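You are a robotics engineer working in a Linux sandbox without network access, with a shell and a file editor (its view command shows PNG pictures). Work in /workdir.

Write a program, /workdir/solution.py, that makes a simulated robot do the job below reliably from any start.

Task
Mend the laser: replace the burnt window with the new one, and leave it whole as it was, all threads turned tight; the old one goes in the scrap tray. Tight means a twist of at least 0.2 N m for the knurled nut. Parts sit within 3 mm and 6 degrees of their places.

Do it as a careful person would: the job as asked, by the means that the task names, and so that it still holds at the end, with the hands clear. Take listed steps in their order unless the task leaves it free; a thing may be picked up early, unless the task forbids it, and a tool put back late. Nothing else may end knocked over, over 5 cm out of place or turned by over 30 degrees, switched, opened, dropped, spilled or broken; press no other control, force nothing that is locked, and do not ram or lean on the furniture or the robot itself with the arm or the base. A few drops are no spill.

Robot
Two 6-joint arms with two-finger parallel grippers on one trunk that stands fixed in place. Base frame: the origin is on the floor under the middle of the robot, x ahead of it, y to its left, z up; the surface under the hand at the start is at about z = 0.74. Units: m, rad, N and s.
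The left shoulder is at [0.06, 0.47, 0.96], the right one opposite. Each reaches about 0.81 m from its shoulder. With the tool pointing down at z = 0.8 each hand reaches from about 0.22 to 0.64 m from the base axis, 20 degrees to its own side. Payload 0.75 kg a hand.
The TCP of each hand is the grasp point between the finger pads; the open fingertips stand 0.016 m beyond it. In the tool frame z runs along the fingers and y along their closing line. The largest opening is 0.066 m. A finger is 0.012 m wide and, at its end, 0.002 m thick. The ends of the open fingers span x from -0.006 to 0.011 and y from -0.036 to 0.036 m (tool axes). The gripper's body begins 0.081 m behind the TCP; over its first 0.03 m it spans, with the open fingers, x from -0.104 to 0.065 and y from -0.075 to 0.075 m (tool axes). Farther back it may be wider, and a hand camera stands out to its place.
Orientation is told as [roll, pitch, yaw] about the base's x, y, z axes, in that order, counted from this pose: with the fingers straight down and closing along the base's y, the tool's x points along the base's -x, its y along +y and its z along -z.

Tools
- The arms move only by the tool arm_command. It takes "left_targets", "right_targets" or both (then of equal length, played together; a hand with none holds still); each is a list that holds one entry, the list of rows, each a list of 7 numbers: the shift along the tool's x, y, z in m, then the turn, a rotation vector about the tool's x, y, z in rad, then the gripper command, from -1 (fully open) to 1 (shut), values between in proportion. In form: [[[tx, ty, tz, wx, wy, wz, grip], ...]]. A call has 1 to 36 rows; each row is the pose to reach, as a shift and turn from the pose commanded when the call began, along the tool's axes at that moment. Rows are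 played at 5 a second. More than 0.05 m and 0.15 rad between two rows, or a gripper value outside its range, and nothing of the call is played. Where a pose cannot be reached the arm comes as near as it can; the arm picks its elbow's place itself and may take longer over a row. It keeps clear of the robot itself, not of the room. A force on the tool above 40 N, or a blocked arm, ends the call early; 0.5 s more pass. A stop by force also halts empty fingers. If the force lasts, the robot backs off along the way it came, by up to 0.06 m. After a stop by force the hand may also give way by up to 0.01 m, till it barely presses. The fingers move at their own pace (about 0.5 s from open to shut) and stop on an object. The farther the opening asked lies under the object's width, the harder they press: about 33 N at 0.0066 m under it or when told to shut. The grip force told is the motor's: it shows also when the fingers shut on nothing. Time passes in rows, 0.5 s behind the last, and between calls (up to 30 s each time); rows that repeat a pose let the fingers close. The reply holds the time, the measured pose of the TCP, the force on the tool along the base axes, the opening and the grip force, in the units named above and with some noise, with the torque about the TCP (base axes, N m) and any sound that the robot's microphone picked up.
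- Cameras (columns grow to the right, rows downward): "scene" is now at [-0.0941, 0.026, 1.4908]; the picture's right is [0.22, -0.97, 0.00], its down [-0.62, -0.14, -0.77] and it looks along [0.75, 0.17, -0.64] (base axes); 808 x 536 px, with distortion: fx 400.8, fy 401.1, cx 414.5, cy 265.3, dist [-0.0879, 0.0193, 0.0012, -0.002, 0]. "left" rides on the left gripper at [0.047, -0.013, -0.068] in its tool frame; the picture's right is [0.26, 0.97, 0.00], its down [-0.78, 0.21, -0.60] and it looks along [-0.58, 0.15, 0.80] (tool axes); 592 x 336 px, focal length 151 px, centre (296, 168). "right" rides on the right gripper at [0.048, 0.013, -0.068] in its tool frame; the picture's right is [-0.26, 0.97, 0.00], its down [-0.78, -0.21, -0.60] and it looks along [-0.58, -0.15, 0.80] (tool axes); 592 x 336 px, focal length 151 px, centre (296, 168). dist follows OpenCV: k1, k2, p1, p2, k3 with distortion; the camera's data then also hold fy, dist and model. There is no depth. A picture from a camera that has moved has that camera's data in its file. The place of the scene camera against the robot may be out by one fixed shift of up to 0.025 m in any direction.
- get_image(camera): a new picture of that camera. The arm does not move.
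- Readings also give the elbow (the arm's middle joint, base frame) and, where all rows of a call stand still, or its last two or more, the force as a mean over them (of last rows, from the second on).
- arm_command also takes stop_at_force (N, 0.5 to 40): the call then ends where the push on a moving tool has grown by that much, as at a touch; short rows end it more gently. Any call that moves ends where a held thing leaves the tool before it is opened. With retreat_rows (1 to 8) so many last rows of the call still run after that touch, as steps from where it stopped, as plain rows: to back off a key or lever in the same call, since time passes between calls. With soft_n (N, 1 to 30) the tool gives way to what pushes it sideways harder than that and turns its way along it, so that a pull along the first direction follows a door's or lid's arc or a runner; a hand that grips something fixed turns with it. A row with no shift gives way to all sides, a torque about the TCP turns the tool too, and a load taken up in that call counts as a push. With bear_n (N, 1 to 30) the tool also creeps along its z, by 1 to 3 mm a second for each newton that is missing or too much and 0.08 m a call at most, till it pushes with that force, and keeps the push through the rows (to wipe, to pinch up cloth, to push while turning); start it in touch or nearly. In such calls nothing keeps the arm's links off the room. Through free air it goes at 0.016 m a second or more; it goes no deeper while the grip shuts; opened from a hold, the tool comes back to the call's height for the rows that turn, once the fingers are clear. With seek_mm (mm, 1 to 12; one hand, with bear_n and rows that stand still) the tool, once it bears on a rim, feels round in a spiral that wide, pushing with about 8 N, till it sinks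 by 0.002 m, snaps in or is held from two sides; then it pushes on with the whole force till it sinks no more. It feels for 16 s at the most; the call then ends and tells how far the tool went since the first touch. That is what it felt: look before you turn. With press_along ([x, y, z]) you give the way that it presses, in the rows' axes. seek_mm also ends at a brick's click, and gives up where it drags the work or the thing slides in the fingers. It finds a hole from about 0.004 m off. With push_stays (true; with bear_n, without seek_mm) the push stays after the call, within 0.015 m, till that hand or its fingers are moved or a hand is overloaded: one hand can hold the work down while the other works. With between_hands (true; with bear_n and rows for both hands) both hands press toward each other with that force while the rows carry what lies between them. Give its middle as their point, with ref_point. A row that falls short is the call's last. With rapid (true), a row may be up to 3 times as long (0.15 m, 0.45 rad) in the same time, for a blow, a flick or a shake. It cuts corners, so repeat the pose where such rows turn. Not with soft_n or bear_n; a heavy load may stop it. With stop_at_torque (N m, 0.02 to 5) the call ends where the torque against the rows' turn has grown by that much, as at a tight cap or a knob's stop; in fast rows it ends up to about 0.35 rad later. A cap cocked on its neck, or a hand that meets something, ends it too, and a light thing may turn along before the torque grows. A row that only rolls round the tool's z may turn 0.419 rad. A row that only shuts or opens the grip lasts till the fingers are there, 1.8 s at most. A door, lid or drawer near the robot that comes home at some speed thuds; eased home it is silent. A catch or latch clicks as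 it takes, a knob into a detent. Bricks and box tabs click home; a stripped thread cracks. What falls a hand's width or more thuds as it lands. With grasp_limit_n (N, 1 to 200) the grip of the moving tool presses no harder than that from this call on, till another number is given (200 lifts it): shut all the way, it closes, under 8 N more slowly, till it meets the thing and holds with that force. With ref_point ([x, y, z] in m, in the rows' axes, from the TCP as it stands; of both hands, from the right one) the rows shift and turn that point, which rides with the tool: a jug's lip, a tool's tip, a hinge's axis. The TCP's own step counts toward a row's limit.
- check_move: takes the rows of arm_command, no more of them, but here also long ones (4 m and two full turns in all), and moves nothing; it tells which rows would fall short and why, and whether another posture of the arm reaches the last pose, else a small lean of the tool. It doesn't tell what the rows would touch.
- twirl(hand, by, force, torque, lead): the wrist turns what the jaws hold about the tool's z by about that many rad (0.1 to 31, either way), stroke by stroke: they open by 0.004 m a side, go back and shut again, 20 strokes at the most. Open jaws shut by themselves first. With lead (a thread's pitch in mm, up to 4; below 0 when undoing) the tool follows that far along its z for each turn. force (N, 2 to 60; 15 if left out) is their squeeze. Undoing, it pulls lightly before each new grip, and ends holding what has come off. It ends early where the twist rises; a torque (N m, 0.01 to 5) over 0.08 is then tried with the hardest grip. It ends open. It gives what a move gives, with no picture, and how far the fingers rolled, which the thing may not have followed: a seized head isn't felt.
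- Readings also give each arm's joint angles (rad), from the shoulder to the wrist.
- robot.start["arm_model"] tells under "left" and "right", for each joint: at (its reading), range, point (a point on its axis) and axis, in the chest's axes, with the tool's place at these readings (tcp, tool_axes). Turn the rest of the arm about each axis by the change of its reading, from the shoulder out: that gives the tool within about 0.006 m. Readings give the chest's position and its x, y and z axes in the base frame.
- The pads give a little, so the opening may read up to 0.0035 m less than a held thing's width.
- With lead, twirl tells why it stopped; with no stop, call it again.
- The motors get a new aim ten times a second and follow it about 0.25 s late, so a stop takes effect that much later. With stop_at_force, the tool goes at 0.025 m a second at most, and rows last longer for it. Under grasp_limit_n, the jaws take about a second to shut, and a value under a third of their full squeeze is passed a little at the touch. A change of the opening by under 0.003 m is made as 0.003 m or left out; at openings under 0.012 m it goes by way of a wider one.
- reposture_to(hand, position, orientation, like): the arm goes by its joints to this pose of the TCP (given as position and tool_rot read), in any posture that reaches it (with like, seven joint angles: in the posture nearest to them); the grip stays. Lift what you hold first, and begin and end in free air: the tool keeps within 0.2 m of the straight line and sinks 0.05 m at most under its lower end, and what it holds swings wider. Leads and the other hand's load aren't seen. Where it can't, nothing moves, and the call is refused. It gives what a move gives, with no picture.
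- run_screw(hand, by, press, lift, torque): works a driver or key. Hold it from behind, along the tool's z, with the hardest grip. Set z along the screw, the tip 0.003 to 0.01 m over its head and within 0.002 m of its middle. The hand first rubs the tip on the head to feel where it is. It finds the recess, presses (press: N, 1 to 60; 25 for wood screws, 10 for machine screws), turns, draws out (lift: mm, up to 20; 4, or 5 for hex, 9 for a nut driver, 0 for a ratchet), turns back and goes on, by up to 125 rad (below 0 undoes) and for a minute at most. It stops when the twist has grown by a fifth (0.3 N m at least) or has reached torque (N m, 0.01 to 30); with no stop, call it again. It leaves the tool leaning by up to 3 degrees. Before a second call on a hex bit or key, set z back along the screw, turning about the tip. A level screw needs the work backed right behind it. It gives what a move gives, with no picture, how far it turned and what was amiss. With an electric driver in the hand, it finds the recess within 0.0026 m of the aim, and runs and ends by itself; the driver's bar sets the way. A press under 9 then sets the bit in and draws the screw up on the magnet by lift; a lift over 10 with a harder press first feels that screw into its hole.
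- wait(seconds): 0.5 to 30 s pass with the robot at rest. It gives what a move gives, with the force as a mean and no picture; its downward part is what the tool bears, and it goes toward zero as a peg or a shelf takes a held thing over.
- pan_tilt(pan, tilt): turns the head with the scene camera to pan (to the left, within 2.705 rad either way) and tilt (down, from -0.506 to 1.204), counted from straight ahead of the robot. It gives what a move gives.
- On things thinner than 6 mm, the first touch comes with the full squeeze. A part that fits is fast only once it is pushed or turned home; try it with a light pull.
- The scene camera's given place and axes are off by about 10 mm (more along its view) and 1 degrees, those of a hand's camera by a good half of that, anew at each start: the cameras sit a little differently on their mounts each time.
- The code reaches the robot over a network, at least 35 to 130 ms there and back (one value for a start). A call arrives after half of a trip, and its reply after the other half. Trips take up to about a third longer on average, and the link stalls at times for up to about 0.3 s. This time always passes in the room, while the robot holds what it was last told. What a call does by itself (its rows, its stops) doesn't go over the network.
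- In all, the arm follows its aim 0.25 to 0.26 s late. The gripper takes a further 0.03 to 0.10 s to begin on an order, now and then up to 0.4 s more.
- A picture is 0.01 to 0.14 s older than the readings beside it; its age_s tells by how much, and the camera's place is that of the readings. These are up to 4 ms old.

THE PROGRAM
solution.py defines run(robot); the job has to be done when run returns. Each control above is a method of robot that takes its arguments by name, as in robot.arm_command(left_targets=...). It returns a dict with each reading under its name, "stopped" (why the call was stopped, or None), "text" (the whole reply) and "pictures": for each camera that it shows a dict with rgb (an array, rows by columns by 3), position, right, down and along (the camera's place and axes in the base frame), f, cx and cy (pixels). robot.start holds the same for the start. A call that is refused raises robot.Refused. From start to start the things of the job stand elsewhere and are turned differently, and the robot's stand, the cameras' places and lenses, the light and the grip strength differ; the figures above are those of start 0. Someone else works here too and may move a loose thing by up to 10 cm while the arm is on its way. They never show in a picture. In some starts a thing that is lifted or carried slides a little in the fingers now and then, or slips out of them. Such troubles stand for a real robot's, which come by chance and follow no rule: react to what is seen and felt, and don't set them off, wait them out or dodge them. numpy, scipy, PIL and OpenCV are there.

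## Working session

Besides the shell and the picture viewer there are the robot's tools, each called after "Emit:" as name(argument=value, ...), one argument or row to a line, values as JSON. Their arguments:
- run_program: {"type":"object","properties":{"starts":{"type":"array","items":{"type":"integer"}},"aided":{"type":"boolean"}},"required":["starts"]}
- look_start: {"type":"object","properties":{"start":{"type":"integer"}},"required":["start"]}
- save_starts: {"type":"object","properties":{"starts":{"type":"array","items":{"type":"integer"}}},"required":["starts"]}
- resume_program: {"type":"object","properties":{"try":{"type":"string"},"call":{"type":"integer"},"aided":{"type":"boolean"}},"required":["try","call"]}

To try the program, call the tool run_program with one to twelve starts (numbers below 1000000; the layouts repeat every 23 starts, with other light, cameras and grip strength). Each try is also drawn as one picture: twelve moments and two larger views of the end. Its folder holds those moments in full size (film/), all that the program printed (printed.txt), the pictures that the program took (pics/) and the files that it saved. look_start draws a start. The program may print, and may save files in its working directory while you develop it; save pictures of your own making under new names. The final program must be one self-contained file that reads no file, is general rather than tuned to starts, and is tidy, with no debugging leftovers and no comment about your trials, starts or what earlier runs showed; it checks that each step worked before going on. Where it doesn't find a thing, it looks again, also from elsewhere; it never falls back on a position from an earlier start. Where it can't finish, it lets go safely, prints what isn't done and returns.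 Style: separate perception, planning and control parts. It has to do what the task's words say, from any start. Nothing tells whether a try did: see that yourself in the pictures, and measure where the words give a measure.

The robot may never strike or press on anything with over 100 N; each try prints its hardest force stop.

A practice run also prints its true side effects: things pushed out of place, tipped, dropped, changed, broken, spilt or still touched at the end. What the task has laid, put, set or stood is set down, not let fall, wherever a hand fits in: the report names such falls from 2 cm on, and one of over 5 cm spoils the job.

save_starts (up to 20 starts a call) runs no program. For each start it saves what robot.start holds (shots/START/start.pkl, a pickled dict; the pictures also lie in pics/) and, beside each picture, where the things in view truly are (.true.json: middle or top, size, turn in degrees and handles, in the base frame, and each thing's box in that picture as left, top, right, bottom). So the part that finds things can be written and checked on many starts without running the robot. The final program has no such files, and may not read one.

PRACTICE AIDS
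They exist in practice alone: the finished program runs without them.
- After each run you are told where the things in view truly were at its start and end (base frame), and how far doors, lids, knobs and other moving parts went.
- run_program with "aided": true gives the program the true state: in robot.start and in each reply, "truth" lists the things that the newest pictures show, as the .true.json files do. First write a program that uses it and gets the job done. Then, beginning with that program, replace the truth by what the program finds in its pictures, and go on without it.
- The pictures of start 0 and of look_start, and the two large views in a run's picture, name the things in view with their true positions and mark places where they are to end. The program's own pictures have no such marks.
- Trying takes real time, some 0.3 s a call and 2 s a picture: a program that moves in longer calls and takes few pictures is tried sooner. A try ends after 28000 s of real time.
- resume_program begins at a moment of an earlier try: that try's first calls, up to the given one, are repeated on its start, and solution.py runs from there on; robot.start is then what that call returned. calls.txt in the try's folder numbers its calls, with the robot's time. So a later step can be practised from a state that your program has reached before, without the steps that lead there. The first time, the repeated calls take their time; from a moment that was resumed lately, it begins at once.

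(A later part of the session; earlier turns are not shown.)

```bash
cd /workdir; cat dev/src/e_plan.py dev/src/f_arm.py
```

```text
# ======================================================================
# Planning: what lies where, how to grip it and where to put it
# ======================================================================

# The tool's pose as seen from the middle of the pads' hold on a nut.
FROM_PADS = pose((0, 0, -9 * MM))
NUT_PADS = NUT.tips + FINGERTIP[2] + FROM_PADS[2, 3]
# How far a hand that is at the table may lean.
STEEPEST = 0.95


def plate_grip(kind, way, lean=0.25, cant=0.0, along=0.0):
    """The tool's pose on a plate, gripped across; way +1 leans the wrist toward the plate's +y."""
    return hand_pose((0, along, kind.tips), way * np.pi / 2, (-way * lean, cant, 0)) @ pose(-FINGERTIP)


def nut_grips(P, easy):
    """Grips on a nut that lies at P, with their costs; easy is the yaw that suits the arm.

    The fingers take its head, or both ends of one that lies on its side.
    """
    if abs(P[2, 2]) < 0.7:
        ways = [(np.arctan2(P[1, 2], P[0, 2]) + k * np.pi / 2, NUT_HEIGHT / 2 if k % 2 else NUT_PADS) for k in range(4)]
    else:
        ways = [(easy + swing, NUT_PADS) for swing in np.arange(-3, 3.1, 0.5)]
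    for (yaw, along), lean in itertools.product(ways, np.arange(-10, 11) * 0.09):
        T = level_pose(carry(P, UP * along), yaw) @ hand_pose((0, 0, 0), 0, (0, lean, 0)) @ FROM_PADS
        T = shifted(T, UP * max(lowest(NUT, P) + 3 * MM - carry(T, FINGER[:2])[:, 2].min(), 0))
        grip = inverse(P) @ T
        yield abs(wrap(yaw - easy)) + 20 * slant(grip) + 5 * abs(lean) + 10 * by_ends(grip), grip


def plate_grips(kind, easy):
    """Grips on a plate, with their costs; easy is the way that suits the arm."""
    alongs = (0, 0.018, -0.018, 0.034, -0.034) if kind is not NOZZLE else (0, 0.012, -0.012)
    for way, lean, cant, along in grid((1, -1), (0.25, 0.1, 0.4, 0.55, 0, -0.15, -0.3, -0.45),
                                       (0, 0.1, -0.1, 0.16, -0.16), alongs):
        cost = abs(lean - 0.25) + 5 * abs(cant) + 12 * abs(along) + 0.2 * (way != easy)
        yield cost, plate_grip(kind, way, lean, cant, along)


def approach(T, opening):
    """Points that a hand passes on the last of its way to T."""
    points = carry(T, np.vstack([finger_points(opening), PALM]))
    return np.vstack([points - back * T[:3, 2] for back in (0, 0.04, 0.08)])


def slant(grip):
    """The angle between a hand and the upright axis of the part that it grips."""
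    return np.arccos(np.clip(-grip[2, 2], -1, 1))


def by_ends(grip):
    """Whether the fingers close along a nut's axis."""
    return abs(grip[2, 1]) > 0.7


def ways_down(kind, grip):
    """The attitudes in which a hand can set a part down: upright or nearly, else a nut on its side."""
    spins = (0, 0.12, -0.12, np.pi / 2, -np.pi / 2) if kind is NUT else (0,)
    return [A for A in (resting(kind, (spin, 0, 0)) for spin in spins) if slant(A @ grip) < STEEPEST]


def settled(P):
    """The pose that a part takes when it is let go at P."""
    return level_pose((*P[:2, 3], P[2, 3]), yaw_of(P)) if tilt_of(P) < 0.2 else P


def squared(hold):
    """A part's pose in the tool frame once the pads have centred it, with its x along their closing line."""
    if by_ends(inverse(hold)):
        return hold
    x, z = np.array([0, np.copysign(1, hold[1, 0]), 0]), unit(hold[:3, 2] * (1, 0, 1))
    return pose(hold[:3, 3] * (1, 0, 1), np.c_[x, np.cross(z, x), z])


def stroke_pose(arm, place, way):
    """The tool's pose on a nut whose underside is at place, ready for a half turn; way +1 is clockwise.

    Where the arm cannot hold the hand upright, it leans about the pads.
    """
    pads = place + UP * NUT_PADS
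    yaw = way * np.pi / 2 - arm.chain.sign * arm.chain.bearing(hand_pose(pads, 0))
    T = hand_pose(pads, yaw) @ FROM_PADS
    for _ in range(3):
        T = pose(pads, arm.as_true(arm.chain.within_reach(arm.as_read(T), 0.597))[:3, :3]) @ FROM_PADS
    return T


class Part:
    """A thing that can be moved.

    pose is where it was last seen, seat its place on the laser, and without a
    view of the scene from a time when it was surely not on the table.
    """

    def __init__(self, name, kind, seat=(0, 0, 0), seated=False, clean=False):
        self.name, self.kind, self.seat, self.seated, self.clean = name, kind, pose(seat), seated, clean
        self.pose, self.without, self.half_turns = None, None, 0
        self.half = np.max([hull.corners[:, :2] for hull in kind.bulk], axis=(0, 1))
        self.underside = grid(np.linspace(-1, 1, 4) * self.half[0], np.linspace(-1, 1, 9) * self.half[1], [0])


class Bench:
    """What is known of the things on the table."""

    # Where the body of a gripper may be: off the robot, the walls, the leaflet and the table.
    AIRSPACE = np.array([(0.185, -0.545, TABLE_Z + 0.016), (0.66, 0.545, 2)])
    # How much wider than a part the fingers open, and how far they keep from other things.
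    ROOMY, CRAMPED = (16 * MM, 8 * MM), (9 * MM, 1.5 * MM)
    CLOSE, PRESS_OPENING = 18 * MM, 62 * MM

    def __init__(self):
        self.tray = Part("scrap tray", TRAY)
        self.new = Part("new window", WINDOW, (0, 0, BODY_TOP), clean=True)
        self.burnt = Part("burnt window", WINDOW, (0, 0, BODY_TOP), seated=True)
        self.block = Part("air jet block", BLOCK, (0, 0, 93 * MM), seated=True)
        self.nozzle = Part("nozzle", NOZZLE, (0, 0, 107.8 * MM), seated=True)
        self.nuts = [Part("left nut", NUT, (0, STUD_Y, 115 * MM), seated=True),
                     Part("right nut", NUT, (0, -STUD_Y, 115 * MM), seated=True)]
        self.parts = [self.tray, self.new, self.burnt, self.block, self.nozzle, *self.nuts]
        self.bare = None
        self.place_laser(np.eye(4))

    def place_laser(self, laser):
        self.laser = laser
        for part in self.parts:
            if part.seated:
                part.pose = self.seat(part)

    def seat(self, part):
        return self.laser @ part.seat

    def seat_for(self, part, grip, arm):
        """The seat of a plate, turned end for end if the wrist would else lie on the far side."""
        return min((self.seat(part), self.seat(part) @ HALF_TURN), key=lambda P: arm.chain.stretch(P @ grip))

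    @property
    def top(self):
        return TABLE_Z + (LASER_TOP if self.nozzle.seated else STUD_TOP)

    @property
    def plates(self):
        """The plates that are on the studs."""
        return [part for part in self.parts if part.seated and part.kind is not NUT]

    @property
    def stack(self):
        """The height of the uppermost face of the laser."""
        return max([BODY_TOP] + [part.seat[2, 3] + thickness(part.kind) for part in self.plates])

    def _others(self, *parts):
        return [part for part in self.parts if part.pose is not None and part not in parts]

    def loose(self, *without):
        return [part for part in self._others(*without) if not part.seated]

    def laser_things(self, *without):
        return [(BODY, self.laser)] + [(p.kind.shape, p.pose) for p in self._others(*without) if p.seated]

    def things(self, *without):
        return [(BODY, self.laser)] + [(p.kind.bulk, p.pose) for p in self._others(*without)]

    def solids(self, *without):
        return [(BODY_BULK, self.laser)] + [(p.kind.bulk, p.pose) for p in self._others(*without)]

    def in_tray(self, part):
        return part.pose is not None and all(abs(carry(inverse(self.tray.pose), part.pose[:3, 3])[:2]) < (0.04, 0.06))

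    def on_table(self, part):
        return part.pose is not None and lowest(part.kind, part.pose) < TABLE_Z + 0.04

    def hand_fits(self, arm, part, T, opening, margin):
        """Whether a hand can come to T along its own axis, touching nothing but the part."""
        palm, (low, high) = carry(T, PALM), self.AIRSPACE
        if carry(arm.as_read(T), PALM)[:, 0].min() < low[0] or (palm[:, 1:] < low[1:]).any() or (palm > high - margin).any():
            return False
        return arm.reaches(T, stretch=0.588) and clearance(self.solids(part), approach(T, opening)) > margin

    def neighbours(self, part, points):
        """The other loose things that come close to some points."""
        return [other for other in self.loose(part) if clearance([(other.kind.bulk, other.pose)], points) < self.CLOSE]

    def opening(self, arm, part, P, grip, fits=(ROOMY, CRAMPED)):
        """How far the fingers open for a grip on a part that lies at P; None where they have no room."""
        T, floor = P @ grip, min(TABLE_Z, lowest(part.kind, P))
        for slack, margin in fits:
            opening = part.kind.width + slack
            if carry(T, finger_points(opening))[:, 2].min() > floor and self.hand_fits(arm, part, T, opening, margin):
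                return opening
        return None

    def grips(self, arm, part, P, suits):
        """The tool's possible poses in the frame of a part that lies at P, the easiest first."""
        sign = arm.chain.sign
        options = nut_grips(P, sign * np.pi / 2) if part.kind is NUT else plate_grips(part.kind, sign * np.sign(P[1, 1]))
        options = [grip for _, grip in sorted(options, key=lambda option: option[0]) if suits(part, grip)]
        return (grip for fit in (self.ROOMY, self.CRAMPED) for grip in options if self.opening(arm, part, P, grip, [fit]))

    def hovers(self, arm, part, P, heights):
        """Poses from which a hand's camera has a free sight of a place, the nearest first."""
        target, inward = P[:3, 3] + UP * 0.012, unit(np.cross(UP, arm.chain.shoulder - P[:3, 3]))
        leans = (np.zeros(3), 0.3 * inward, 0.6 * inward, (0, 0.35, 0), (0, 0.35, 0) + 0.3 * inward)
        for height, swing in grid(heights, (0, -1.1, 1.1, -2.2, 2.2, 3.1)):
            for lean in leans:
                T = backed(hand_pose(target, arm.chain.sign * (np.pi / 2 + swing), lean), height)
                in_sight = not hidden(self.things(part), carry(T, LENS), target[None]).any()
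                if in_sight and self.hand_fits(arm, part, T, FULL_OPENING, 0.015):
                    yield T
                    break

    def _sweeps(self, arm, part, T, shift):
        return all(self.hand_fits(arm, part, shifted(T, share * shift), self.PRESS_OPENING, 4 * MM) for share in (0, 0.5, 1))

    def topples(self, arm, part):
        """Ways to push a plate that stands on its edge over onto its base: the tool's pose and its shift."""
        P, corners = part.pose, carry(part.pose, part.kind.shape[0].corners)
        crest, baseward = corners[np.argsort(corners[:, 2])[4:]].mean(axis=0), -unit(P[:3, 2] * (1, 1, 0))
        flat = carry(level_pose((*crest[:2], TABLE_Z + 5 * MM), yaw_of(P)), part.underside)
        ways = [baseward] if part.kind is NOZZLE else [baseward, -baseward]
        for way in sorted(ways, key=lambda way: -clearance(self.solids(part), flat + 0.03 * way)):
            behind = level_pose(crest - 0.028 * way - 0.016 * UP, yaw_of(P))
            for cant, lean, yaw in grid((0, 0.2, -0.2), (0, 0.25, -0.25), (0, np.pi)):
                T = behind @ hand_pose((0, 0, 0), yaw, (cant, lean, 0)) @ pose(-FINGERTIP)
                if self._sweeps(arm, part, T, 0.055 * way):
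                    yield T, 0.055 * way

    def drags(self, arm, part):
        """Ways to draw a plate aside with the fingertips on its top: the tool's pose and its shift, the shortest first."""
        P, others, rim = part.pose, self.solids(part), carry(part.pose, part.underside)
        rim[:, 2] = np.maximum(rim[:, 2], TABLE_Z) + 5 * MM
        least = min(clearance(others, rim), 3 * MM) - 1.5 * MM
        presses = [P @ hand_pose((0, 0, thickness(part.kind)), yaw, (0, lean, 0)) @ pose(-FINGERTIP)
                   for lean, yaw in grid((0, 0.3, -0.3, 0.5, -0.5), (0, np.pi))]
        presses = [T for T in presses if self.hand_fits(arm, part, T, self.PRESS_OPENING, 4 * MM)]
        for length, angle in grid((0.04, 0.07, 0.1, 0.14), yaw_of(P) + np.arange(12) * np.pi / 6) if presses else ():
            shift = length * np.array([np.cos(angle), np.sin(angle), 0])
            swept = np.vstack([rim + share * shift for share in np.linspace(0.1, 1, 10)])
            if clearance(others, swept) > least and swept[:, 0].min() > min(rim[:, 0].min(), 0.2) - MM:
                yield from itertools.islice(((T, shift) for T in presses if self._sweeps(arm, part, T, shift)), 1)

    @staticmethod
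    def suits_laser(part, grip):
        """Whether a part that is held so can be put on the studs."""
        if part.kind is NUT:
            return slant(grip) < 0.1
        lean = (grip[:3, :3].T @ -UP)[:2]
        return -0.45 < lean[0] < -0.15 and abs(lean[1]) < 0.08 and abs(grip[1, 3]) < 0.018

    def _room(self, part, reserved):
        """For each cell of an Overview, how far the bare table reaches around it."""
        free = self.bare.copy()
        for half, T in [(BASE_HALF, self.laser)] + [(p.half, p.pose) for p in self._others(part)] + reserved:
            free &= (abs((Overview.CELLS - T[:2, 3]) @ T[:2, :2]) > half).any(axis=2)
        return cv2.distanceTransform(free.astype(np.uint8), cv2.DIST_L2, 5) * Overview.STEP

    def spots(self, arm, part, grip, reserved, shared=False, attitude=np.eye(4)):
        """Poses on the bare table at which an arm can put a part down in an attitude, the best first.

        Shared ones lie between the arms. The others keep to the arm's own side,
        to leave the middle free.
        """
        room = self._room(part, reserved)
        places = grid(np.arange(0.27, 0.585, 0.01), np.arange(-0.45, 0.455, 0.01))
        own, other = (np.linalg.norm(places * (1, side) - arm.chain.shoulder[:2], axis=1) for side in (1, -1))
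        cost = 4 * np.maximum(own - 0.5, 0) + 4 * np.maximum(0.34 - own, 0)
        cost += 4 * np.maximum(0.3 - places[:, 0], 0) + 2 * np.maximum(places[:, 0] - self.laser[0, 3] - 0.01, 0)
        if shared:
            cost += 3 * np.maximum(other - 0.5, 0)
        else:
            cost += np.maximum(0.66 - other, 0) + 0.3 * np.linalg.norm(places - self.laser[:2, 3], axis=1)
        easy = arm.chain.sign * np.pi / 2 - heading(attitude @ grip)[0]
        options = []
        for swing in np.arange(-3, 5) * np.pi / 4:
            covered = places[:, None] + (part.underside @ turn(UP * (easy + swing)).T)[:, :2]
            least = room[tuple(np.round((covered - Overview.CORNER) / Overview.STEP).astype(int).T)].min(axis=0)
            total = cost + 0.12 * abs(swing) - 6 * np.minimum(least, 0.042)
            usable = (least > 0.022) & (own < (0.53 if part.kind is NOZZLE else 0.62))
            options += [(total[i], i, easy + swing) for i in np.flatnonzero(usable)]
        options.sort()
        for _, i, yaw in options[:300] + options[300::11]:
            spot = level_pose((*places[i], TABLE_Z), yaw) @ attitude
            if self.hand_fits(arm, part, spot @ grip, part.kind.width + self.ROOMY[0], self.ROOMY[1]):
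                yield spot
# ======================================================================
# Control: one arm
# ======================================================================

# How fast each joint's lead is learnt: in free air, on the studs, against a stop.
FREE = np.array([0.5, 0.7, 0.35, 0.4, 0.35, 0.4])
GUIDED = np.array([0.0, 0.7, 0.3, 0.0, 0.0, 0.0])
BLOCKED = np.zeros(6)


def grip_for(opening):
    return float(np.clip(1 - 2 * opening / FULL_OPENING, -1, 1))


class Arm:
    """Moves a hand to true poses in spite of soft, sticking joints.

    The motors' readings differ from the truth by twist and offset, which
    sightings keep up to date. A joint is ordered past its aim by the sag it has
    shown and, when it has to move, by its play as well. The shoulder can only
    move in jumps, so it stays put while the other joints do the fine work.
    """

    STAY, EASY_ELBOW = 0.011, 1.15
    SAG_PER_KG = np.array([0, -0.03, -0.015, 0, 0, 0])
    PLAY = np.array([0.0015, 0.022, 0.003, 0.003, 0.003, 0.006])
    SMALLEST = np.array([0.0006, 0.003, 0.002, 0.002, 0.002, 0.003])

    def __init__(self, robot, side):
        self.robot, self.side, self.chain = robot, side, Chain(robot.start, side)
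        self.twist, self.offset = np.eye(3), np.zeros(3)
        self.grip, self.mass = -1.0, 0.0
        self.sag, self.play = np.array([0, -0.022, 0, 0, 0, 0]), self.PLAY.copy()
        self._note(robot.start)
        self.order, self.aim = self.angles, self.angles

    def _note(self, reply):
        def value(name):
            return np.array(reply[f"{self.side}_{name}"], float)
        self.reading = pose(value("position"), Rotation.from_euler("xyz", value("tool_rot")).as_matrix() @ TOOL_DOWN)
        self.angles = self.chain.solve(self.reading, value("joint angles")[Chain.JOINTS])
        self.opening, self.force = float(value("width")), value("wrist_force")
        self.torque = value("wrist_torque")

    def anchor(self):
        """Makes the commanded pose a known one."""
        self._note(self.robot.reposture_to(
            hand=self.side, position=self.reading[:3, 3].tolist(),
            orientation=Rotation.from_matrix(self.reading[:3, :3] @ TOOL_DOWN).as_euler("xyz").tolist(),
            like=np.insert(self.order, 2, 0.0).tolist()))

    # ---- readings and truth

    @property
    def tool(self):
        return self.as_true(self.reading)

    @property
    def aimed(self):
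        return self.as_true(self.chain.tool(self.aim)[0])

    @property
    def twisting(self):
        """The clockwise torque that the hand puts on what it holds."""
        return -float(self.torque @ self.reading[:3, 2])

    def as_true(self, T):
        return pose(T[:3, 3] + self.offset, self.twist @ T[:3, :3])

    def as_read(self, T):
        return pose(T[:3, 3] - self.offset, self.twist.T @ T[:3, :3])

    def believe(self, tool):
        """Takes tool as the true pose at the present readings."""
        self.twist = tool[:3, :3] @ self.reading[:3, :3].T
        self.offset = tool[:3, 3] - self.reading[:3, 3]

    def reaches(self, T, **limits):
        return self.chain.reaches(self.as_read(T), **limits)

    # ---- joint orders

    def _play(self, orders, grips, **options):
        """Sends joint orders as rows of allowed length; tells whether all were played."""
        rows, last = [], self.order
        for order, grip in zip(orders, grips):
            order = np.clip(order, self.chain.range[:, 0] + 0.005, self.chain.range[:, 1] - 0.005)
            shift, spin = gap(self.chain.tool(last)[0], self.chain.tool(order)[0])
            only_roll = not (order - last)[:ROLL].any()
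            count = 1 + int(max(np.linalg.norm(shift) / 0.045, np.linalg.norm(spin) / (0.41 if only_roll else 0.145),
                                abs(order - last)[SHOULDER] / 0.07, abs(order - last)[ELBOW] / 0.1))
            rows += [(last + (order - last) * (i + 1) / count, grip) for i in range(count)]
            last = order
        while rows:
            count = next((i for i, row in enumerate(rows[:36]) if abs(row[0] - self.order).sum() > 4.5), 36)
            batch, rows = rows[:count], rows[count:]
            back = inverse(self.chain.tool(self.order)[0])
            steps = [(back @ self.chain.tool(order)[0], grip) for order, grip in batch]
            targets = [[float(v) for v in (*T[:3, 3], *turn_of(T[:3, :3]), grip)] for T, grip in steps]
            reply = self.robot.arm_command(**{f"{self.side}_targets": [targets]}, **options)
            self._note(reply)
            self.order, self.grip = batch[-1]
            if reply["stopped"] or "out of reach" in reply["text"]:
                self.order = self.aim = self.angles
                if "left the tool" in (reply["stopped"] or ""):
                    raise Slipped("it slipped out of the fingers")
                if "stop_at_torque" not in options or "torque" not in (reply["stopped"] or ""):
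                    raise Blocked(f"the {self.side} arm did not get through")
                return False
        return True

    def _follow(self, poses, learn, stay):
        aims = [self.aim]
        for T in poses:
            aims.append(self.chain.solve(self.chain.within_reach(T), aims[-1]))
        aims, before = np.array(aims[1:]), self.angles
        sinking = aims[:, SHOULDER] - before[SHOULDER]
        if sinking.max() < stay and -sinking.min() < (0.06 if self._strained() else stay):
            aims = np.array([self.chain.with_shoulder(aim, before[SHOULDER]) for aim in aims])
        orders, reached, ways = [], before, np.zeros(6)
        for aim in aims:
            moves = abs(aim - reached) > self.SMALLEST
            ways, reached = np.where(moves, np.sign(aim - reached), ways), np.where(moves, aim, reached)
            orders.append(aim + self.sag + ways * self.play)
        slack = (orders[0] - aims[0] + before - self.order)[SHOULDER]
        if abs(slack) > 0.015:
            orders.insert(0, self.order + slack * np.eye(6)[SHOULDER])
        if ways[SHOULDER]:
            orders += [orders[-1], orders[-1], orders[-1] - ways * self.play * np.eye(6)[SHOULDER]]
        self._play(orders, [self.grip] * len(orders))
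        self.aim = aims[-1]
        trail = learn * np.clip(self.aim - self.angles, -0.02, 0.02)
        trail[SHOULDER] *= abs(ways[SHOULDER])
        self.sag = np.clip(self.sag + trail * (1 - 0.25 * abs(ways)), -0.08, 0.05)
        self.play = np.clip(self.play + 0.25 * trail * ways, 0.7 * self.PLAY, 1.4 * self.PLAY)

    def _strained(self):
        """Whether the load is too far out for the shoulder to raise it."""
        return self.mass > 0.35 and self.chain.radius(self.reading) > 0.57

    def _draw_in(self, goal):
        """Shortens a long reach by one joint at a time.

        If the shoulder rises while the nearly straight elbow bends, their
        friction reads as a force that stops the arm.
        """
        aim = self.chain.solve(self.chain.within_reach(goal), self.aim)
        bend = min(aim[ELBOW], self.EASY_ELBOW) - self.aim[ELBOW]
        rise = self.angles[SHOULDER] - aim[SHOULDER]
        if self._strained():
            if rise < 0.06:
                return
            self._follow(self.chain.tuck(self.chain.tool(self.aim)[0], 0.5), BLOCKED, 0.06)
        count = 1 + int(bend / 0.2)
        for part in [bend / count] * count if bend > 0.05 and rise > 2 * self.STAY else ():
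            spare = min(0.15 * part, max(self.aim[ELBOW] - 0.45, 0))
            self._follow(self.chain.arc(self.aim, -0.52 * part, -spare), FREE, 0)
            self._follow(self.chain.arc(self.aim, 0, part + spare), BLOCKED, 3 * self.STAY)

    # ---- moves

    def glide(self, goal, pace=0.03, learn=FREE, stay=STAY):
        """Goes straight to a true pose; the shoulder stays if it would turn by less than stay."""
        if learn is FREE:
            self._draw_in(self.as_read(goal))
        start = self.chain.tool(self.aim)[0]
        self._follow(self.chain.path(start, self.as_read(goal), pace), learn, stay)

    def settle(self, goal, near=1.0 * MM, height=1.5 * MM, level=1.4 * DEG, rounds=8):
        """Repeats the aim until the readings show the hand there."""
        goal = self.as_true(self.chain.within_reach(self.as_read(goal)))
        for left in range(rounds, -1, -1):
            shift, spin = gap(self.tool, goal)
            if np.linalg.norm(shift[:2]) < near and abs(shift[2]) < height and np.linalg.norm(spin) < level:
                return True
            if left:
                self.glide(goal, pace=0.01)
        return False

    def bear(self, mass):
        """Allows for a load of that mass from now on."""
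        self.sag = self.sag + (mass - self.mass) * self.SAG_PER_KG
        self.mass = mass

    def open_to(self, opening):
        """Moves the fingers. A stop by force halts them and eases the arm, so they get a second order."""
        try:
            self._play([self.order] * 2, [grip_for(opening)] * 2)
        except Blocked:
            self._play([self.order] * 2, [grip_for(opening)] * 2)

    def spin(self, by, step=0.4, **options):
        """Rolls the hand about its own axis, clockwise as seen from behind."""
        count = int(abs(by) / step) + 1
        change = -self.chain.sign * by * np.eye(6)[ROLL]
        self.aim = self.aim + change
        orders = [self.order + change * (i + 1) / count for i in range(count)]
        return self._play(orders, [self.grip] * len(orders), **options)
```

```bash
cd /workdir; cat dev/src/g_hand.py
```

```text
# ======================================================================
# Control: what a hand does with the parts
# ======================================================================

class Hand:
    """An arm with its camera; load is the part in its fingers, hold that part's pose in the tool frame."""

    HEADROOM = 28 * MM
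    STROKE = 3.1
    STROKE_OPENING = 38 * MM
    TIGHT, TIGHT_ENOUGH = 0.43, 0.3

    def __init__(self, robot, side, bench):
        self.arm, self.bench = Arm(robot, side), bench
        self.eye, self.sign = Eye(robot, self.arm), self.arm.chain.sign
        self.load, self.hold = None, np.eye(4)

    # ---- getting about

    def _go(self, goal, pace=0.01, **limits):
        self.arm.glide(goal, pace)
        return self.arm.settle(goal, **limits)

    def _aloft(self, T):
        """The pose, raised so that the hand and its load clear everything on the table."""
        lowest = (T @ self.hold)[2, 3] if self.load else T[2, 3] - FINGERTIP[2] - 8 * MM
        return shifted(T, UP * max(self.bench.top + self.HEADROOM - lowest, 0))

    def rise(self):
        start = shifted(self.arm.aimed, UP * (self.arm.tool[2, 3] - self.arm.aimed[2, 3]))
        way = self._aloft(start)[2, 3] - start[2, 3]
        if way > 0.045:
            self.arm.glide(shifted(start, UP * 0.025), 0.008)
        if way > 0.008:
            self.arm.glide(shifted(start, UP * way), 0.02)

    def travel(self, goal):
        """Goes up, over and down to a pose."""
        if apart(self.arm.tool, goal) > 0.02 or np.linalg.norm(gap(self.arm.tool, goal)[1]) > 0.3:
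            self.rise()
            self.arm.glide(self._aloft(goal))
        if abs(self.arm.aimed[2, 3] - goal[2, 3]) > MM or apart(self.arm.aimed, goal) > MM:
            self.arm.glide(goal, 0.02)

    def rest(self):
        """Goes aside, out of the other arm's way and of the scene camera's sight."""
        place = (0.29, self.sign * 0.42, 1.05)
        goal = pose(place, self.arm.aimed[:3, :3]) if self.load else hand_pose(place, 0)
        if apart(self.arm.tool, goal) > 0.03:
            self.travel(goal)

    # ---- looking

    def calibrate(self):
        self.arm.open_to(FULL_OPENING)
        for x, y, yaw in ((0.32, 0.25, 0), (0.33, 0.38, 0), (0.3, 0.2, 0.8), (0.3, 0.3, -0.8)):
            self.travel(hand_pose((x, self.sign * y, TABLE_Z + 0.12), self.sign * yaw, (0, 0.25, 0)))
            if self.eye.calibrate():
                return
        raise Trouble("a hand's camera does not show its fingers")

    def lookout(self, T, swing=0.0):
        """A pose from which the camera has a free sight of the place of T."""
        away = (T[:3, 3] - self.arm.chain.shoulder)[:2]
        place = self.arm.chain.shoulder[:2] + unit(away) * np.clip(np.linalg.norm(away), 0.3, 0.59)
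        return hand_pose((*place, TABLE_Z + 0.215), np.arctan2(away[1], away[0]) + self.sign * np.pi / 2 + swing)

    def get_bearings(self):
        """Learns how the readings differ from the truth, from two sightings of the laser that agree."""
        arm, nozzle, beliefs = self.arm, self.bench.nozzle, []
        for swing in (0, 0.6, -0.6, 1.1, -1.1, 0.3):
            self.travel(self.lookout(self.bench.laser, self.sign * swing))
            view = self.eye.view()
            for seen in Overview(view).search(NOZZLE, nozzle.seat[2, 3], 1):
                if apart(seen, nozzle.pose) < 0.07:
                    shift = pose(nozzle.pose[:3, 3] - seen[:3, 3])
                    arm.believe(shift @ arm.tool)
                    view.correct(shift)
            if self.eye.sight(view, self.bench.laser_things(), 0.05, 0.009, tries=10):
                belief = pose(arm.offset, arm.twist)
                misses = (gap(belief, other) for other in beliefs)
                if any(np.linalg.norm(shift) < 6 * MM and np.linalg.norm(spin) < 2 * DEG for shift, spin in misses):
                    return
                beliefs.append(belief)
        raise Trouble("a hand's camera does not find the laser")

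    def look_from(self, T):
        """The view from a pose, set right by the laser where that is near."""
        self.arm.open_to(FULL_OPENING)
        self.travel(T)
        return self._sight(0.01, 6 * MM, needed=False) if apart(T, self.bench.laser) < 0.2 else self.eye.view()

    def _check_hold(self):
        """Measures how the load sits in the fingers; returns the view that shows it."""
        kind, tool, view = self.load.kind, self.arm.tool, self.eye.view()
        if abs(self.arm.opening - kind.width) > 4 * MM:
            raise Slipped("it is not in the fingers")
        doubt = np.array([0.012, 0.002, 0.001, 0.5 * MM, 2 * MM, 3 * MM] if kind is NUT else
                         [0.06, 0.015, 0.015, MM, 3 * MM, 3 * MM])
        for widening, least in ((1, 0.55), (3, 0.55), (1, 0.42)):
            seen = fit_thing(view, kind.shape, tool @ self.hold, doubt * widening, 4 * widening, least)
            if seen is not None:
                self.hold = inverse(tool) @ seen
                view.screens += swollen([(kind.shape, seen)], 1.5 * MM)
                return view
        raise Trouble("it does not show between the fingers")

    def _view(self):
        return self._check_hold() if self.load else self.eye.view()

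    def _sight(self, angle=0.012, distance=2.5 * MM, without=None, needed=True):
        """Corrects the hand's pose by the laser, and measures the hold on its load."""
        view, things = self._view(), self.bench.laser_things(self.load, without)
        if not self.eye.sight(view, things, angle, distance) and needed:
            if not self.eye.sight(view, things, 2 * angle, 2 * distance, 6):
                raise Trouble("the laser does not show under the hand")
        return view

    def _find(self, part, distance, angle):
        """Measures the pose of a part near where it was last seen."""
        view = self._view()
        view.screens += self.bench.laser_things(part)
        if not follow(view, part, distance, angle):
            raise Trouble(f"the {part.name} is not where it was")
        return view

    def sees_seated(self, part):
        """Whether a part sits in its place on the laser, or a nut at least on its stud."""
        seat = self.bench.seat(part)
        guess = shifted(seat, UP * 3 * MM * (part.kind is NUT))
        self.travel(self._aloft(self._over(part)))
        view = self.eye.view()
        view.screens += [(part.kind.shape, guess)]
        self.eye.sight(view, self.bench.laser_things(part), 0.012, 3 * MM)
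        view.screens.pop()
        seen = fit_thing(view, part.kind.shape, guess, [0.02, 0.02, 0.005, MM, MM, 4 * MM])
        return (seen is not None and Overview(view).shows(part.kind, seen) and apart(seen, seat) < 4 * MM
                and abs(seen[2, 3] - guess[2, 3]) < (7 if part.kind is NUT else 4) * MM and tilt_of(seen) < 5 * DEG)

    def _over(self, part):
        """The tool's pose on a part in its seat."""
        if part.kind is NUT:
            return stroke_pose(self.arm, self.bench.seat(part)[:3, 3], -1)
        return self.bench.seat(part) @ plate_grip(part.kind, self.sign)

    # ---- gripping and letting go

    def _grip(self, part, goal, opening):
        """Shuts the fingers on a part, at the right height and on nothing else."""
        arm = self.arm
        for highest in np.array([2.3, 3 if part.seated else 4, 3 if part.seated else 5]) * MM:
            self._go(goal, 0.005, height=MM)
            if -2 * MM < arm.tool[2, 3] - goal[2, 3] < highest and apart(arm.tool, goal) < 4 * MM:
                arm.open_to(0)
                if abs(arm.opening - part.kind.width) < 2.5 * MM and -2.3 * MM < arm.tool[2, 3] - goal[2, 3] < highest:
                    self.load, self.hold = part, squared(inverse(arm.tool) @ part.pose)
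                    arm.bear(part.kind.mass)
                    return
                too_wide = arm.opening > part.kind.width + 2.5 * MM
                arm.open_to(opening)
                goal = shifted(goal, UP * 1.5 * MM * too_wide)
            arm.glide(backed(goal, 0.012), 0.005)
        raise Trouble(f"the fingers do not get a hold of the {part.name}")

    def let_go(self, opening=FULL_OPENING):
        self.load = None
        self.arm.open_to(opening)
        self.arm.bear(0)

    def holds(self):
        return self.load is not None and abs(self.arm.opening - self.load.kind.width) < 4 * MM

    def _carrying(self, P):
        """The tool's pose that puts the load at P."""
        return P @ inverse(self.hold)

    def _touch_down(self, goal):
        """Sinks past a pose until the load is stopped; tells how far over it that is."""
        arm, hanging = self.arm, self.arm.force[2]
        with suppress(Blocked):
            for depth in np.arange(3, 16, 3) * MM:
                arm.glide(shifted(goal, -UP * depth), 0.003, BLOCKED)
                short = arm.tool[2, 3] - goal[2, 3] + depth
                if short > (3.5 if depth > 4 * MM else 7) * MM or short > 2.5 * MM and arm.force[2] > hanging + 17:
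                    break
        return arm.tool[2, 3] - goal[2, 3]

    # ---- on the table

    def _close_in(self, part, grip, opening):
        """Brings the hand to just short of its pose on a loose part; tells whether it has room to go on.

        On the way it measures that part and whatever lies close to the fingers.
        """
        arm, bench, expected = self.arm, self.bench, part.pose
        arm.open_to(opening)
        self.travel(backed(part.pose @ grip, 0.08))
        if clearance([(BODY_BULK, bench.laser)], approach(part.pose @ grip, opening)) < bench.CLOSE:
            self._sight(0.004, 6 * MM, needed=False)
        view = self._find(part, 10 * MM, 0.08)
        view.screens += [(part.kind.shape, part.pose)]
        for other in bench.neighbours(part, approach(part.pose @ grip, opening)):
            follow(view, other, 8 * MM, 0.04)
        T, moved = part.pose @ grip, apart(part.pose, expected) > 0.015
        if clearance(bench.solids(part), approach(T, opening)) < 0 or moved and not bench.hand_fits(arm, part, T, opening, 0):
            return False
        self._go(backed(T, 0.03), near=3 * MM, height=4 * MM)
        self._find(part, 3 * MM, 0.02)
        return True

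    def pick(self, part, grip):
        """Picks up a loose part, unless a close look shows that the grip will not do."""
        opening = self.bench.opening(self.arm, part, part.pose, grip)
        if not self._close_in(part, grip, opening):
            return
        self._grip(part, part.pose @ grip, opening)
        if part.kind is not NUT and apart(part.pose, self.bench.laser) < 0.01:
            return self.slide_off()
        self.arm.glide(shifted(self.arm.tool, UP * 0.02), 0.005)
        self._check_hold()
        part.pose = None

    def topple(self, part, behind, shift):
        """Pushes over a plate that stands on its edge."""
        arm, grip = self.arm, inverse(part.pose) @ behind
        if self._close_in(part, grip, Bench.PRESS_OPENING):
            behind = part.pose @ grip
            self._go(behind, 0.006, near=3 * MM, height=2.5 * MM)
            part.pose = level_pose((*(part.pose[:3, 3] + shift / 2)[:2], TABLE_Z), yaw_of(part.pose))
            arm.glide(shifted(behind, shift), 0.005, BLOCKED)
            arm.glide(backed(shifted(behind, shift), 0.04), 0.008)

    def drag(self, part, press, shift):
        """Draws a plate along the table with the fingertips on its top."""
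        arm, grip = self.arm, inverse(part.pose) @ press
        if not self._close_in(part, grip, Bench.PRESS_OPENING):
            return
        self._go(shifted(part.pose @ grip, UP * 5 * MM), 0.005, near=2 * MM, height=2.5 * MM)
        self._touch_down(part.pose @ grip)
        pressing = shifted(part.pose @ grip, UP * (arm.tool[2, 3] - (part.pose @ grip)[2, 3] - 8 * MM))
        part.pose = shifted(part.pose, shift)
        arm.glide(shifted(pressing, shift), 0.005, BLOCKED)
        arm.glide(backed(part.pose @ grip, 0.03), 0.008)

    def lay(self, spot):
        """Sets the load down at a pose, lets go and sees that it stays there."""
        part, arm = self.load, self.arm
        self.travel(shifted(self._carrying(spot), UP * 0.03))
        self._check_hold()
        self._go(shifted(self._carrying(spot), UP * 0.01), near=3 * MM, height=4 * MM)
        if self._touch_down(self._carrying(spot)) > 8 * MM:
            raise Trouble(f"something lies under the {part.name}")
        part.pose, goal = settled(pose((*(arm.tool @ self.hold)[:2, 3], spot[2, 3]), spot[:3, :3])), self._carrying(spot)
        self.let_go(part.kind.width + Bench.ROOMY[0])
        arm.glide(backed(goal, 0.045), 0.008)
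        self._find(part, 5 * MM, 0.04)

    def lay_in_tray(self):
        tray, grip = self.bench.tray, inverse(self.hold)

        def spot():
            middle = level_pose((*tray.pose[:2, 3], TABLE_Z + TRAY_FLOOR), yaw_of(tray.pose))
            for P in sorted((middle, middle @ HALF_TURN), key=lambda P: self.arm.chain.stretch(P @ grip)):
                if self.arm.reaches(P @ grip, stretch=0.6):
                    return P
            raise Trouble("the scrap tray is out of reach")
        self.travel(shifted(self._carrying(spot()), UP * 0.055))
        self._find(tray, 8 * MM, 0.05)
        self.lay(spot())

    # ---- plates on the studs

    def lift_off(self, part):
        """Takes a plate off the studs."""
        arm, goal = self.arm, self._over(part)
        arm.open_to(FULL_OPENING)
        self.travel(self._aloft(goal))
        self._sight(0.025, 5 * MM)
        self._go(shifted(goal, UP * 0.022), near=2 * MM, height=3 * MM)
        if not Overview(self._sight()).shows(part.kind, part.pose):
            raise Trouble(f"the {part.name} is not on the laser")
        self._grip(part, goal, FULL_OPENING)
        self._check_hold()
        self.slide_off()

    def slide_off(self):
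        """Draws the held plate straight up until it is clear of the studs."""
        part, arm = self.load, self.arm
        P = arm.tool @ self.hold
        seat = self.bench.seat_for(part, inverse(self.hold), arm)
        clear, height, steps = TABLE_Z + STUD_TOP + 8 * MM, P[2, 3], 0
        while P[2, 3] < clear:
            height, steps = min(height + 0.01, P[2, 3] + 0.016), steps + 1
            if steps > 12:
                raise Trouble(f"the {part.name} sticks on the studs")
            arm.glide(self._carrying(shifted(seat, UP * (height - seat[2, 3]))), 0.003, GUIDED)
            P = arm.tool @ self.hold
            if P[2, 3] >= clear:
                self._check_hold()
                P = arm.tool @ self.hold
        part.seated, part.pose = False, None

    def _line_up_plate(self, goal_at):
        """Brings a plate over the studs; goal_at gives the tool's pose for a height of its underside.

        The laser is sighted from beside it, where the plate does not hide it.
        """
        aside = np.array([-0.035, 0, 0])
        self.travel(self._aloft(shifted(goal_at(STUD_TOP + 0.03), aside)))
        self._check_hold()
        self._go(shifted(goal_at(STUD_TOP + 0.02), aside), near=3 * MM, height=4 * MM)
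        self._sight(0.02, 4 * MM)
        self._go(shifted(goal_at(STUD_TOP + 0.012), aside / 2), 0.005, near=2 * MM, height=3 * MM)
        self._sight(0.008, 1.5 * MM, needed=False)
        self._go(goal_at(STUD_TOP + 0.008), 0.005, near=1.2 * MM, height=2.5 * MM)
        self._sight(0.003, MM, needed=False)

    def _landings(self, goal_at):
        """Yields the aims for setting the load on the studs' tips: their middle, then round that.

        Before each one the load hangs just over the tips. Where it has come
        down beside its aim, the next aim allows for that.
        """
        arm, name = self.arm, self.load.name
        around, drift = ring_marks((0, 0, 0), 1.3 * MM, 6)[0], np.zeros(3)
        for aside in (*np.zeros((3, 3)), *around[::2], *around[1::2]):
            def aim_at(height, by=aside - drift):
                return shifted(goal_at(height), by)
            self._go(aim_at(STUD_TOP + 3.5 * MM), 0.003, near=0.7 * MM, height=2 * MM)
            yield aim_at
            drift = drift + 0.5 * (gap(goal_at(STUD_TOP) @ self.hold, arm.tool @ self.hold)[0] - aside) * (1, 1, 0)
            arm.glide(aim_at(STUD_TOP + 5 * MM), 0.004, BLOCKED)
        raise Trouble(f"the {name} does not go onto the studs")

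    def put_on(self):
        """Threads the held plate onto the studs and lowers it into its seat."""
        part, arm = self.load, self.arm
        seat = self.bench.seat_for(part, inverse(self.hold), arm)

        def goal_at(height):
            return self._carrying(shifted(seat, UP * (height - part.seat[2, 3])))
        self._line_up_plate(goal_at)
        for aim_at in self._landings(goal_at):
            arm.glide(aim_at(STUD_TOP - 4 * MM), 0.002, GUIDED)
            if arm.tool[2, 3] > aim_at(STUD_TOP - 4.5 * MM)[2, 3]:
                arm.glide(aim_at(STUD_TOP - 9 * MM), 0.003, BLOCKED)
            self._check_hold()
            P = arm.tool @ self.hold
            if carry(P, [(0, -STUD_Y, 0), (0, STUD_Y, 0)])[:, 2].max() < TABLE_Z + STUD_TOP - 3 * MM:
                break
        for height in np.arange(P[2, 3] - TABLE_Z - 8 * MM, part.seat[2, 3] + 2 * MM, -8 * MM):
            arm.glide(goal_at(height), 0.003, GUIDED)
            if arm.tool[2, 3] > goal_at(height)[2, 3] + 9 * MM:
                raise Trouble(f"the {part.name} sticks on the studs")
        self._check_hold()
        goal = goal_at(part.seat[2, 3])
        if self._touch_down(goal) > 4 * MM:
            raise Trouble(f"the {part.name} does not go down to its seat")
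        part.seated, part.pose = True, seat
        self.let_go()
        arm.glide(shifted(goal, UP * 0.025), 0.008)
        if not self.sees_seated(part):
            raise Trouble(f"the {part.name} does not sit right")

    # ---- nuts on the studs

    def _on_nut(self, nut, way):
        """The tool's pose for a stroke on a nut, which rises half a millimetre with each half turn."""
        return stroke_pose(self.arm, self.bench.seat(nut)[:3, 3] + UP * min(nut.half_turns, 10) * 0.5 * MM, way)

    def _come_over(self, nut, way):
        self.arm.open_to(50 * MM)
        self.travel(self._aloft(self._on_nut(nut, way)))
        self._sight(0.02, 4 * MM)
        self._go(shifted(self._on_nut(nut, way), UP * 0.025), near=2 * MM, height=3 * MM)
        self._sight()
        self._go(self._on_nut(nut, way), 0.006)

    def _bite(self, nut, way):
        """Shuts the fingers on a nut for the next stroke."""
        self.arm.settle(self._on_nut(nut, way), 1.5 * MM, 2.2 * MM, rounds=5)
        self.arm.open_to(0)
        if abs(self.arm.opening - NUT.width) > 3 * MM:
            raise Trouble(f"the fingers miss the {nut.name}")

    def _comes_free(self, height, pull):
        """Whether the gripped nut rises from a height by more than its thread allows, if need be under a light pull."""
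        arm, free = self.arm, height + 2.2 * MM
        start = shifted(arm.aimed, UP * (arm.tool[2, 3] - arm.aimed[2, 3]))
        if arm.tool[2, 3] > free or not pull:
            return arm.tool[2, 3] > free
        with suppress(Blocked):
            arm.glide(shifted(start, UP * 7 * MM), 0.004, BLOCKED, 0)
        if arm.tool[2, 3] > free:
            return True
        with suppress(Blocked):
            arm.glide(start, 0.005, BLOCKED, 0)
        return False

    def unscrew(self, nut):
        arm = self.arm
        self._come_over(nut, -1)
        for _ in range(24):
            self._bite(nut, -1)
            height = arm.tool[2, 3]
            arm.spin(-self.STROKE)
            nut.half_turns += 1
            if nut.half_turns > 8 and self._comes_free(height, nut.half_turns > 10):
                pads = (arm.tool @ inverse(FROM_PADS))[:3, 3]
                self.load, self.hold = nut, squared(inverse(arm.tool) @ pose(pads - UP * NUT_PADS))
                arm.glide(shifted(arm.aimed, UP * 0.03), 0.004, GUIDED)
                self._check_hold()
                nut.seated, nut.pose = False, None
                return
            arm.open_to(self.STROKE_OPENING)
            arm.spin(self.STROKE)
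        raise Trouble(f"the {nut.name} does not come off")

    def _sight_stud(self, view, nut):
        """Sets the aim right by the stud itself, for the plates lie on the studs with some play."""
        seat, plates = self.bench.seat(nut), self.bench.plates
        view.screens += [(plate.kind.shape, plate.pose) for plate in plates]
        seen = fit_thing(view, STUD_END, seat, [1e-4] * 3 + [1.2 * MM, 1.2 * MM, 0.1 * MM])
        if seen is not None:
            shift = pose(seat[:3, 3] - seen[:3, 3])
            self.arm.believe(shift @ self.arm.tool)
            for plate in plates:
                plate.pose = shift @ plate.pose

    def _line_up_nut(self, goal_at):
        """Brings a nut over its stud; goal_at gives the tool's pose for a height of its underside."""
        self.travel(self._aloft(goal_at(STUD_TOP + 0.03)))
        self._go(goal_at(STUD_TOP + 0.03), near=4 * MM, height=5 * MM)
        self._sight_stud(self._sight(0.02, 4 * MM), self.load)
        self._go(goal_at(STUD_TOP + 0.012), 0.005, near=2 * MM, height=3 * MM)
        self._sight(0.015, 3 * MM)
        self._go(goal_at(STUD_TOP + 0.006), 0.005, near=1.2 * MM, height=2.5 * MM)
        self._sight(0.008, 1.2 * MM)

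    def start_nut(self):
        """Sets the held nut on its stud and gives it the first half turn."""
        nut, arm = self.load, self.arm
        stud = self.bench.seat(nut)[:3, 3] - UP * nut.seat[2, 3]

        def goal_at(height):
            T = stroke_pose(arm, stud + UP * height, 1)
            return shifted(T, stud + UP * height - (T @ self.hold)[:3, 3])
        self._line_up_nut(goal_at)
        for aim_at in self._landings(goal_at):
            arm.glide(aim_at(STUD_TOP - 3 * MM), 0.0015, BLOCKED, 0.04)
            self._touch_down(aim_at(THREAD_START))
            self._sight(0.008, 1.5 * MM)
            P = arm.tool @ self.hold
            if P[2, 3] < TABLE_Z + THREAD_START + 2.5 * MM and apart(P, self.bench.seat(nut)) < 3.5 * MM:
                break
        arm.spin(self.STROKE, 0.2)
        nut.seated, nut.pose, nut.half_turns = True, self.bench.seat(nut), 12
        self.let_go(self.STROKE_OPENING)
        arm.spin(-self.STROKE)

    def _twist_home(self):
        """Turns a nut that has met resistance on in small steps; tells whether it got tight."""
        twists = [0.0]
        while len(twists) < 20 and twists[-1] < self.TIGHT:
            self.arm.spin(0.05)
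            twists.append(self.arm.twisting)
            if len(twists) > 6 and twists[-1] < twists[-6] + 0.04:
                break
        return twists[-1] > self.TIGHT_ENOUGH

    def tighten(self, nut):
        arm = self.arm
        if apart(arm.tool, nut.pose) > 8 * MM or arm.tool[2, 3] > self._on_nut(nut, 1)[2, 3] + 0.01:
            self._come_over(nut, 1)
        for _ in range(24):
            self._bite(nut, 1)
            start = arm.aim[ROLL]
            tight = not arm.spin(self.STROKE, 0.2, stop_at_torque=0.15) and self._twist_home()
            nut.half_turns = 0 if tight else max(nut.half_turns - 1, 0)
            arm.open_to(50 * MM if tight else self.STROKE_OPENING)
            if tight:
                return self._check_nut(nut)
            arm.spin(-abs(arm.aim[ROLL] - start))
        raise Trouble(f"the {nut.name} does not get tight")

    def _check_nut(self, nut):
        """Sees that a tight nut is right down on the nozzle."""
        self.arm.glide(shifted(self.arm.aimed, UP * 0.025), 0.008)
        view = self._sight(without=nut)
        seen = fit_thing(view, NUT.shape, nut.pose, [0.01, 0.01, 0.001, 0.7 * MM, 0.7 * MM, 3 * MM])
        if seen is None or seen[2, 3] > nut.pose[2, 3] + 3.5 * MM:
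            raise Trouble(f"the {nut.name} is not down on the nozzle")
```

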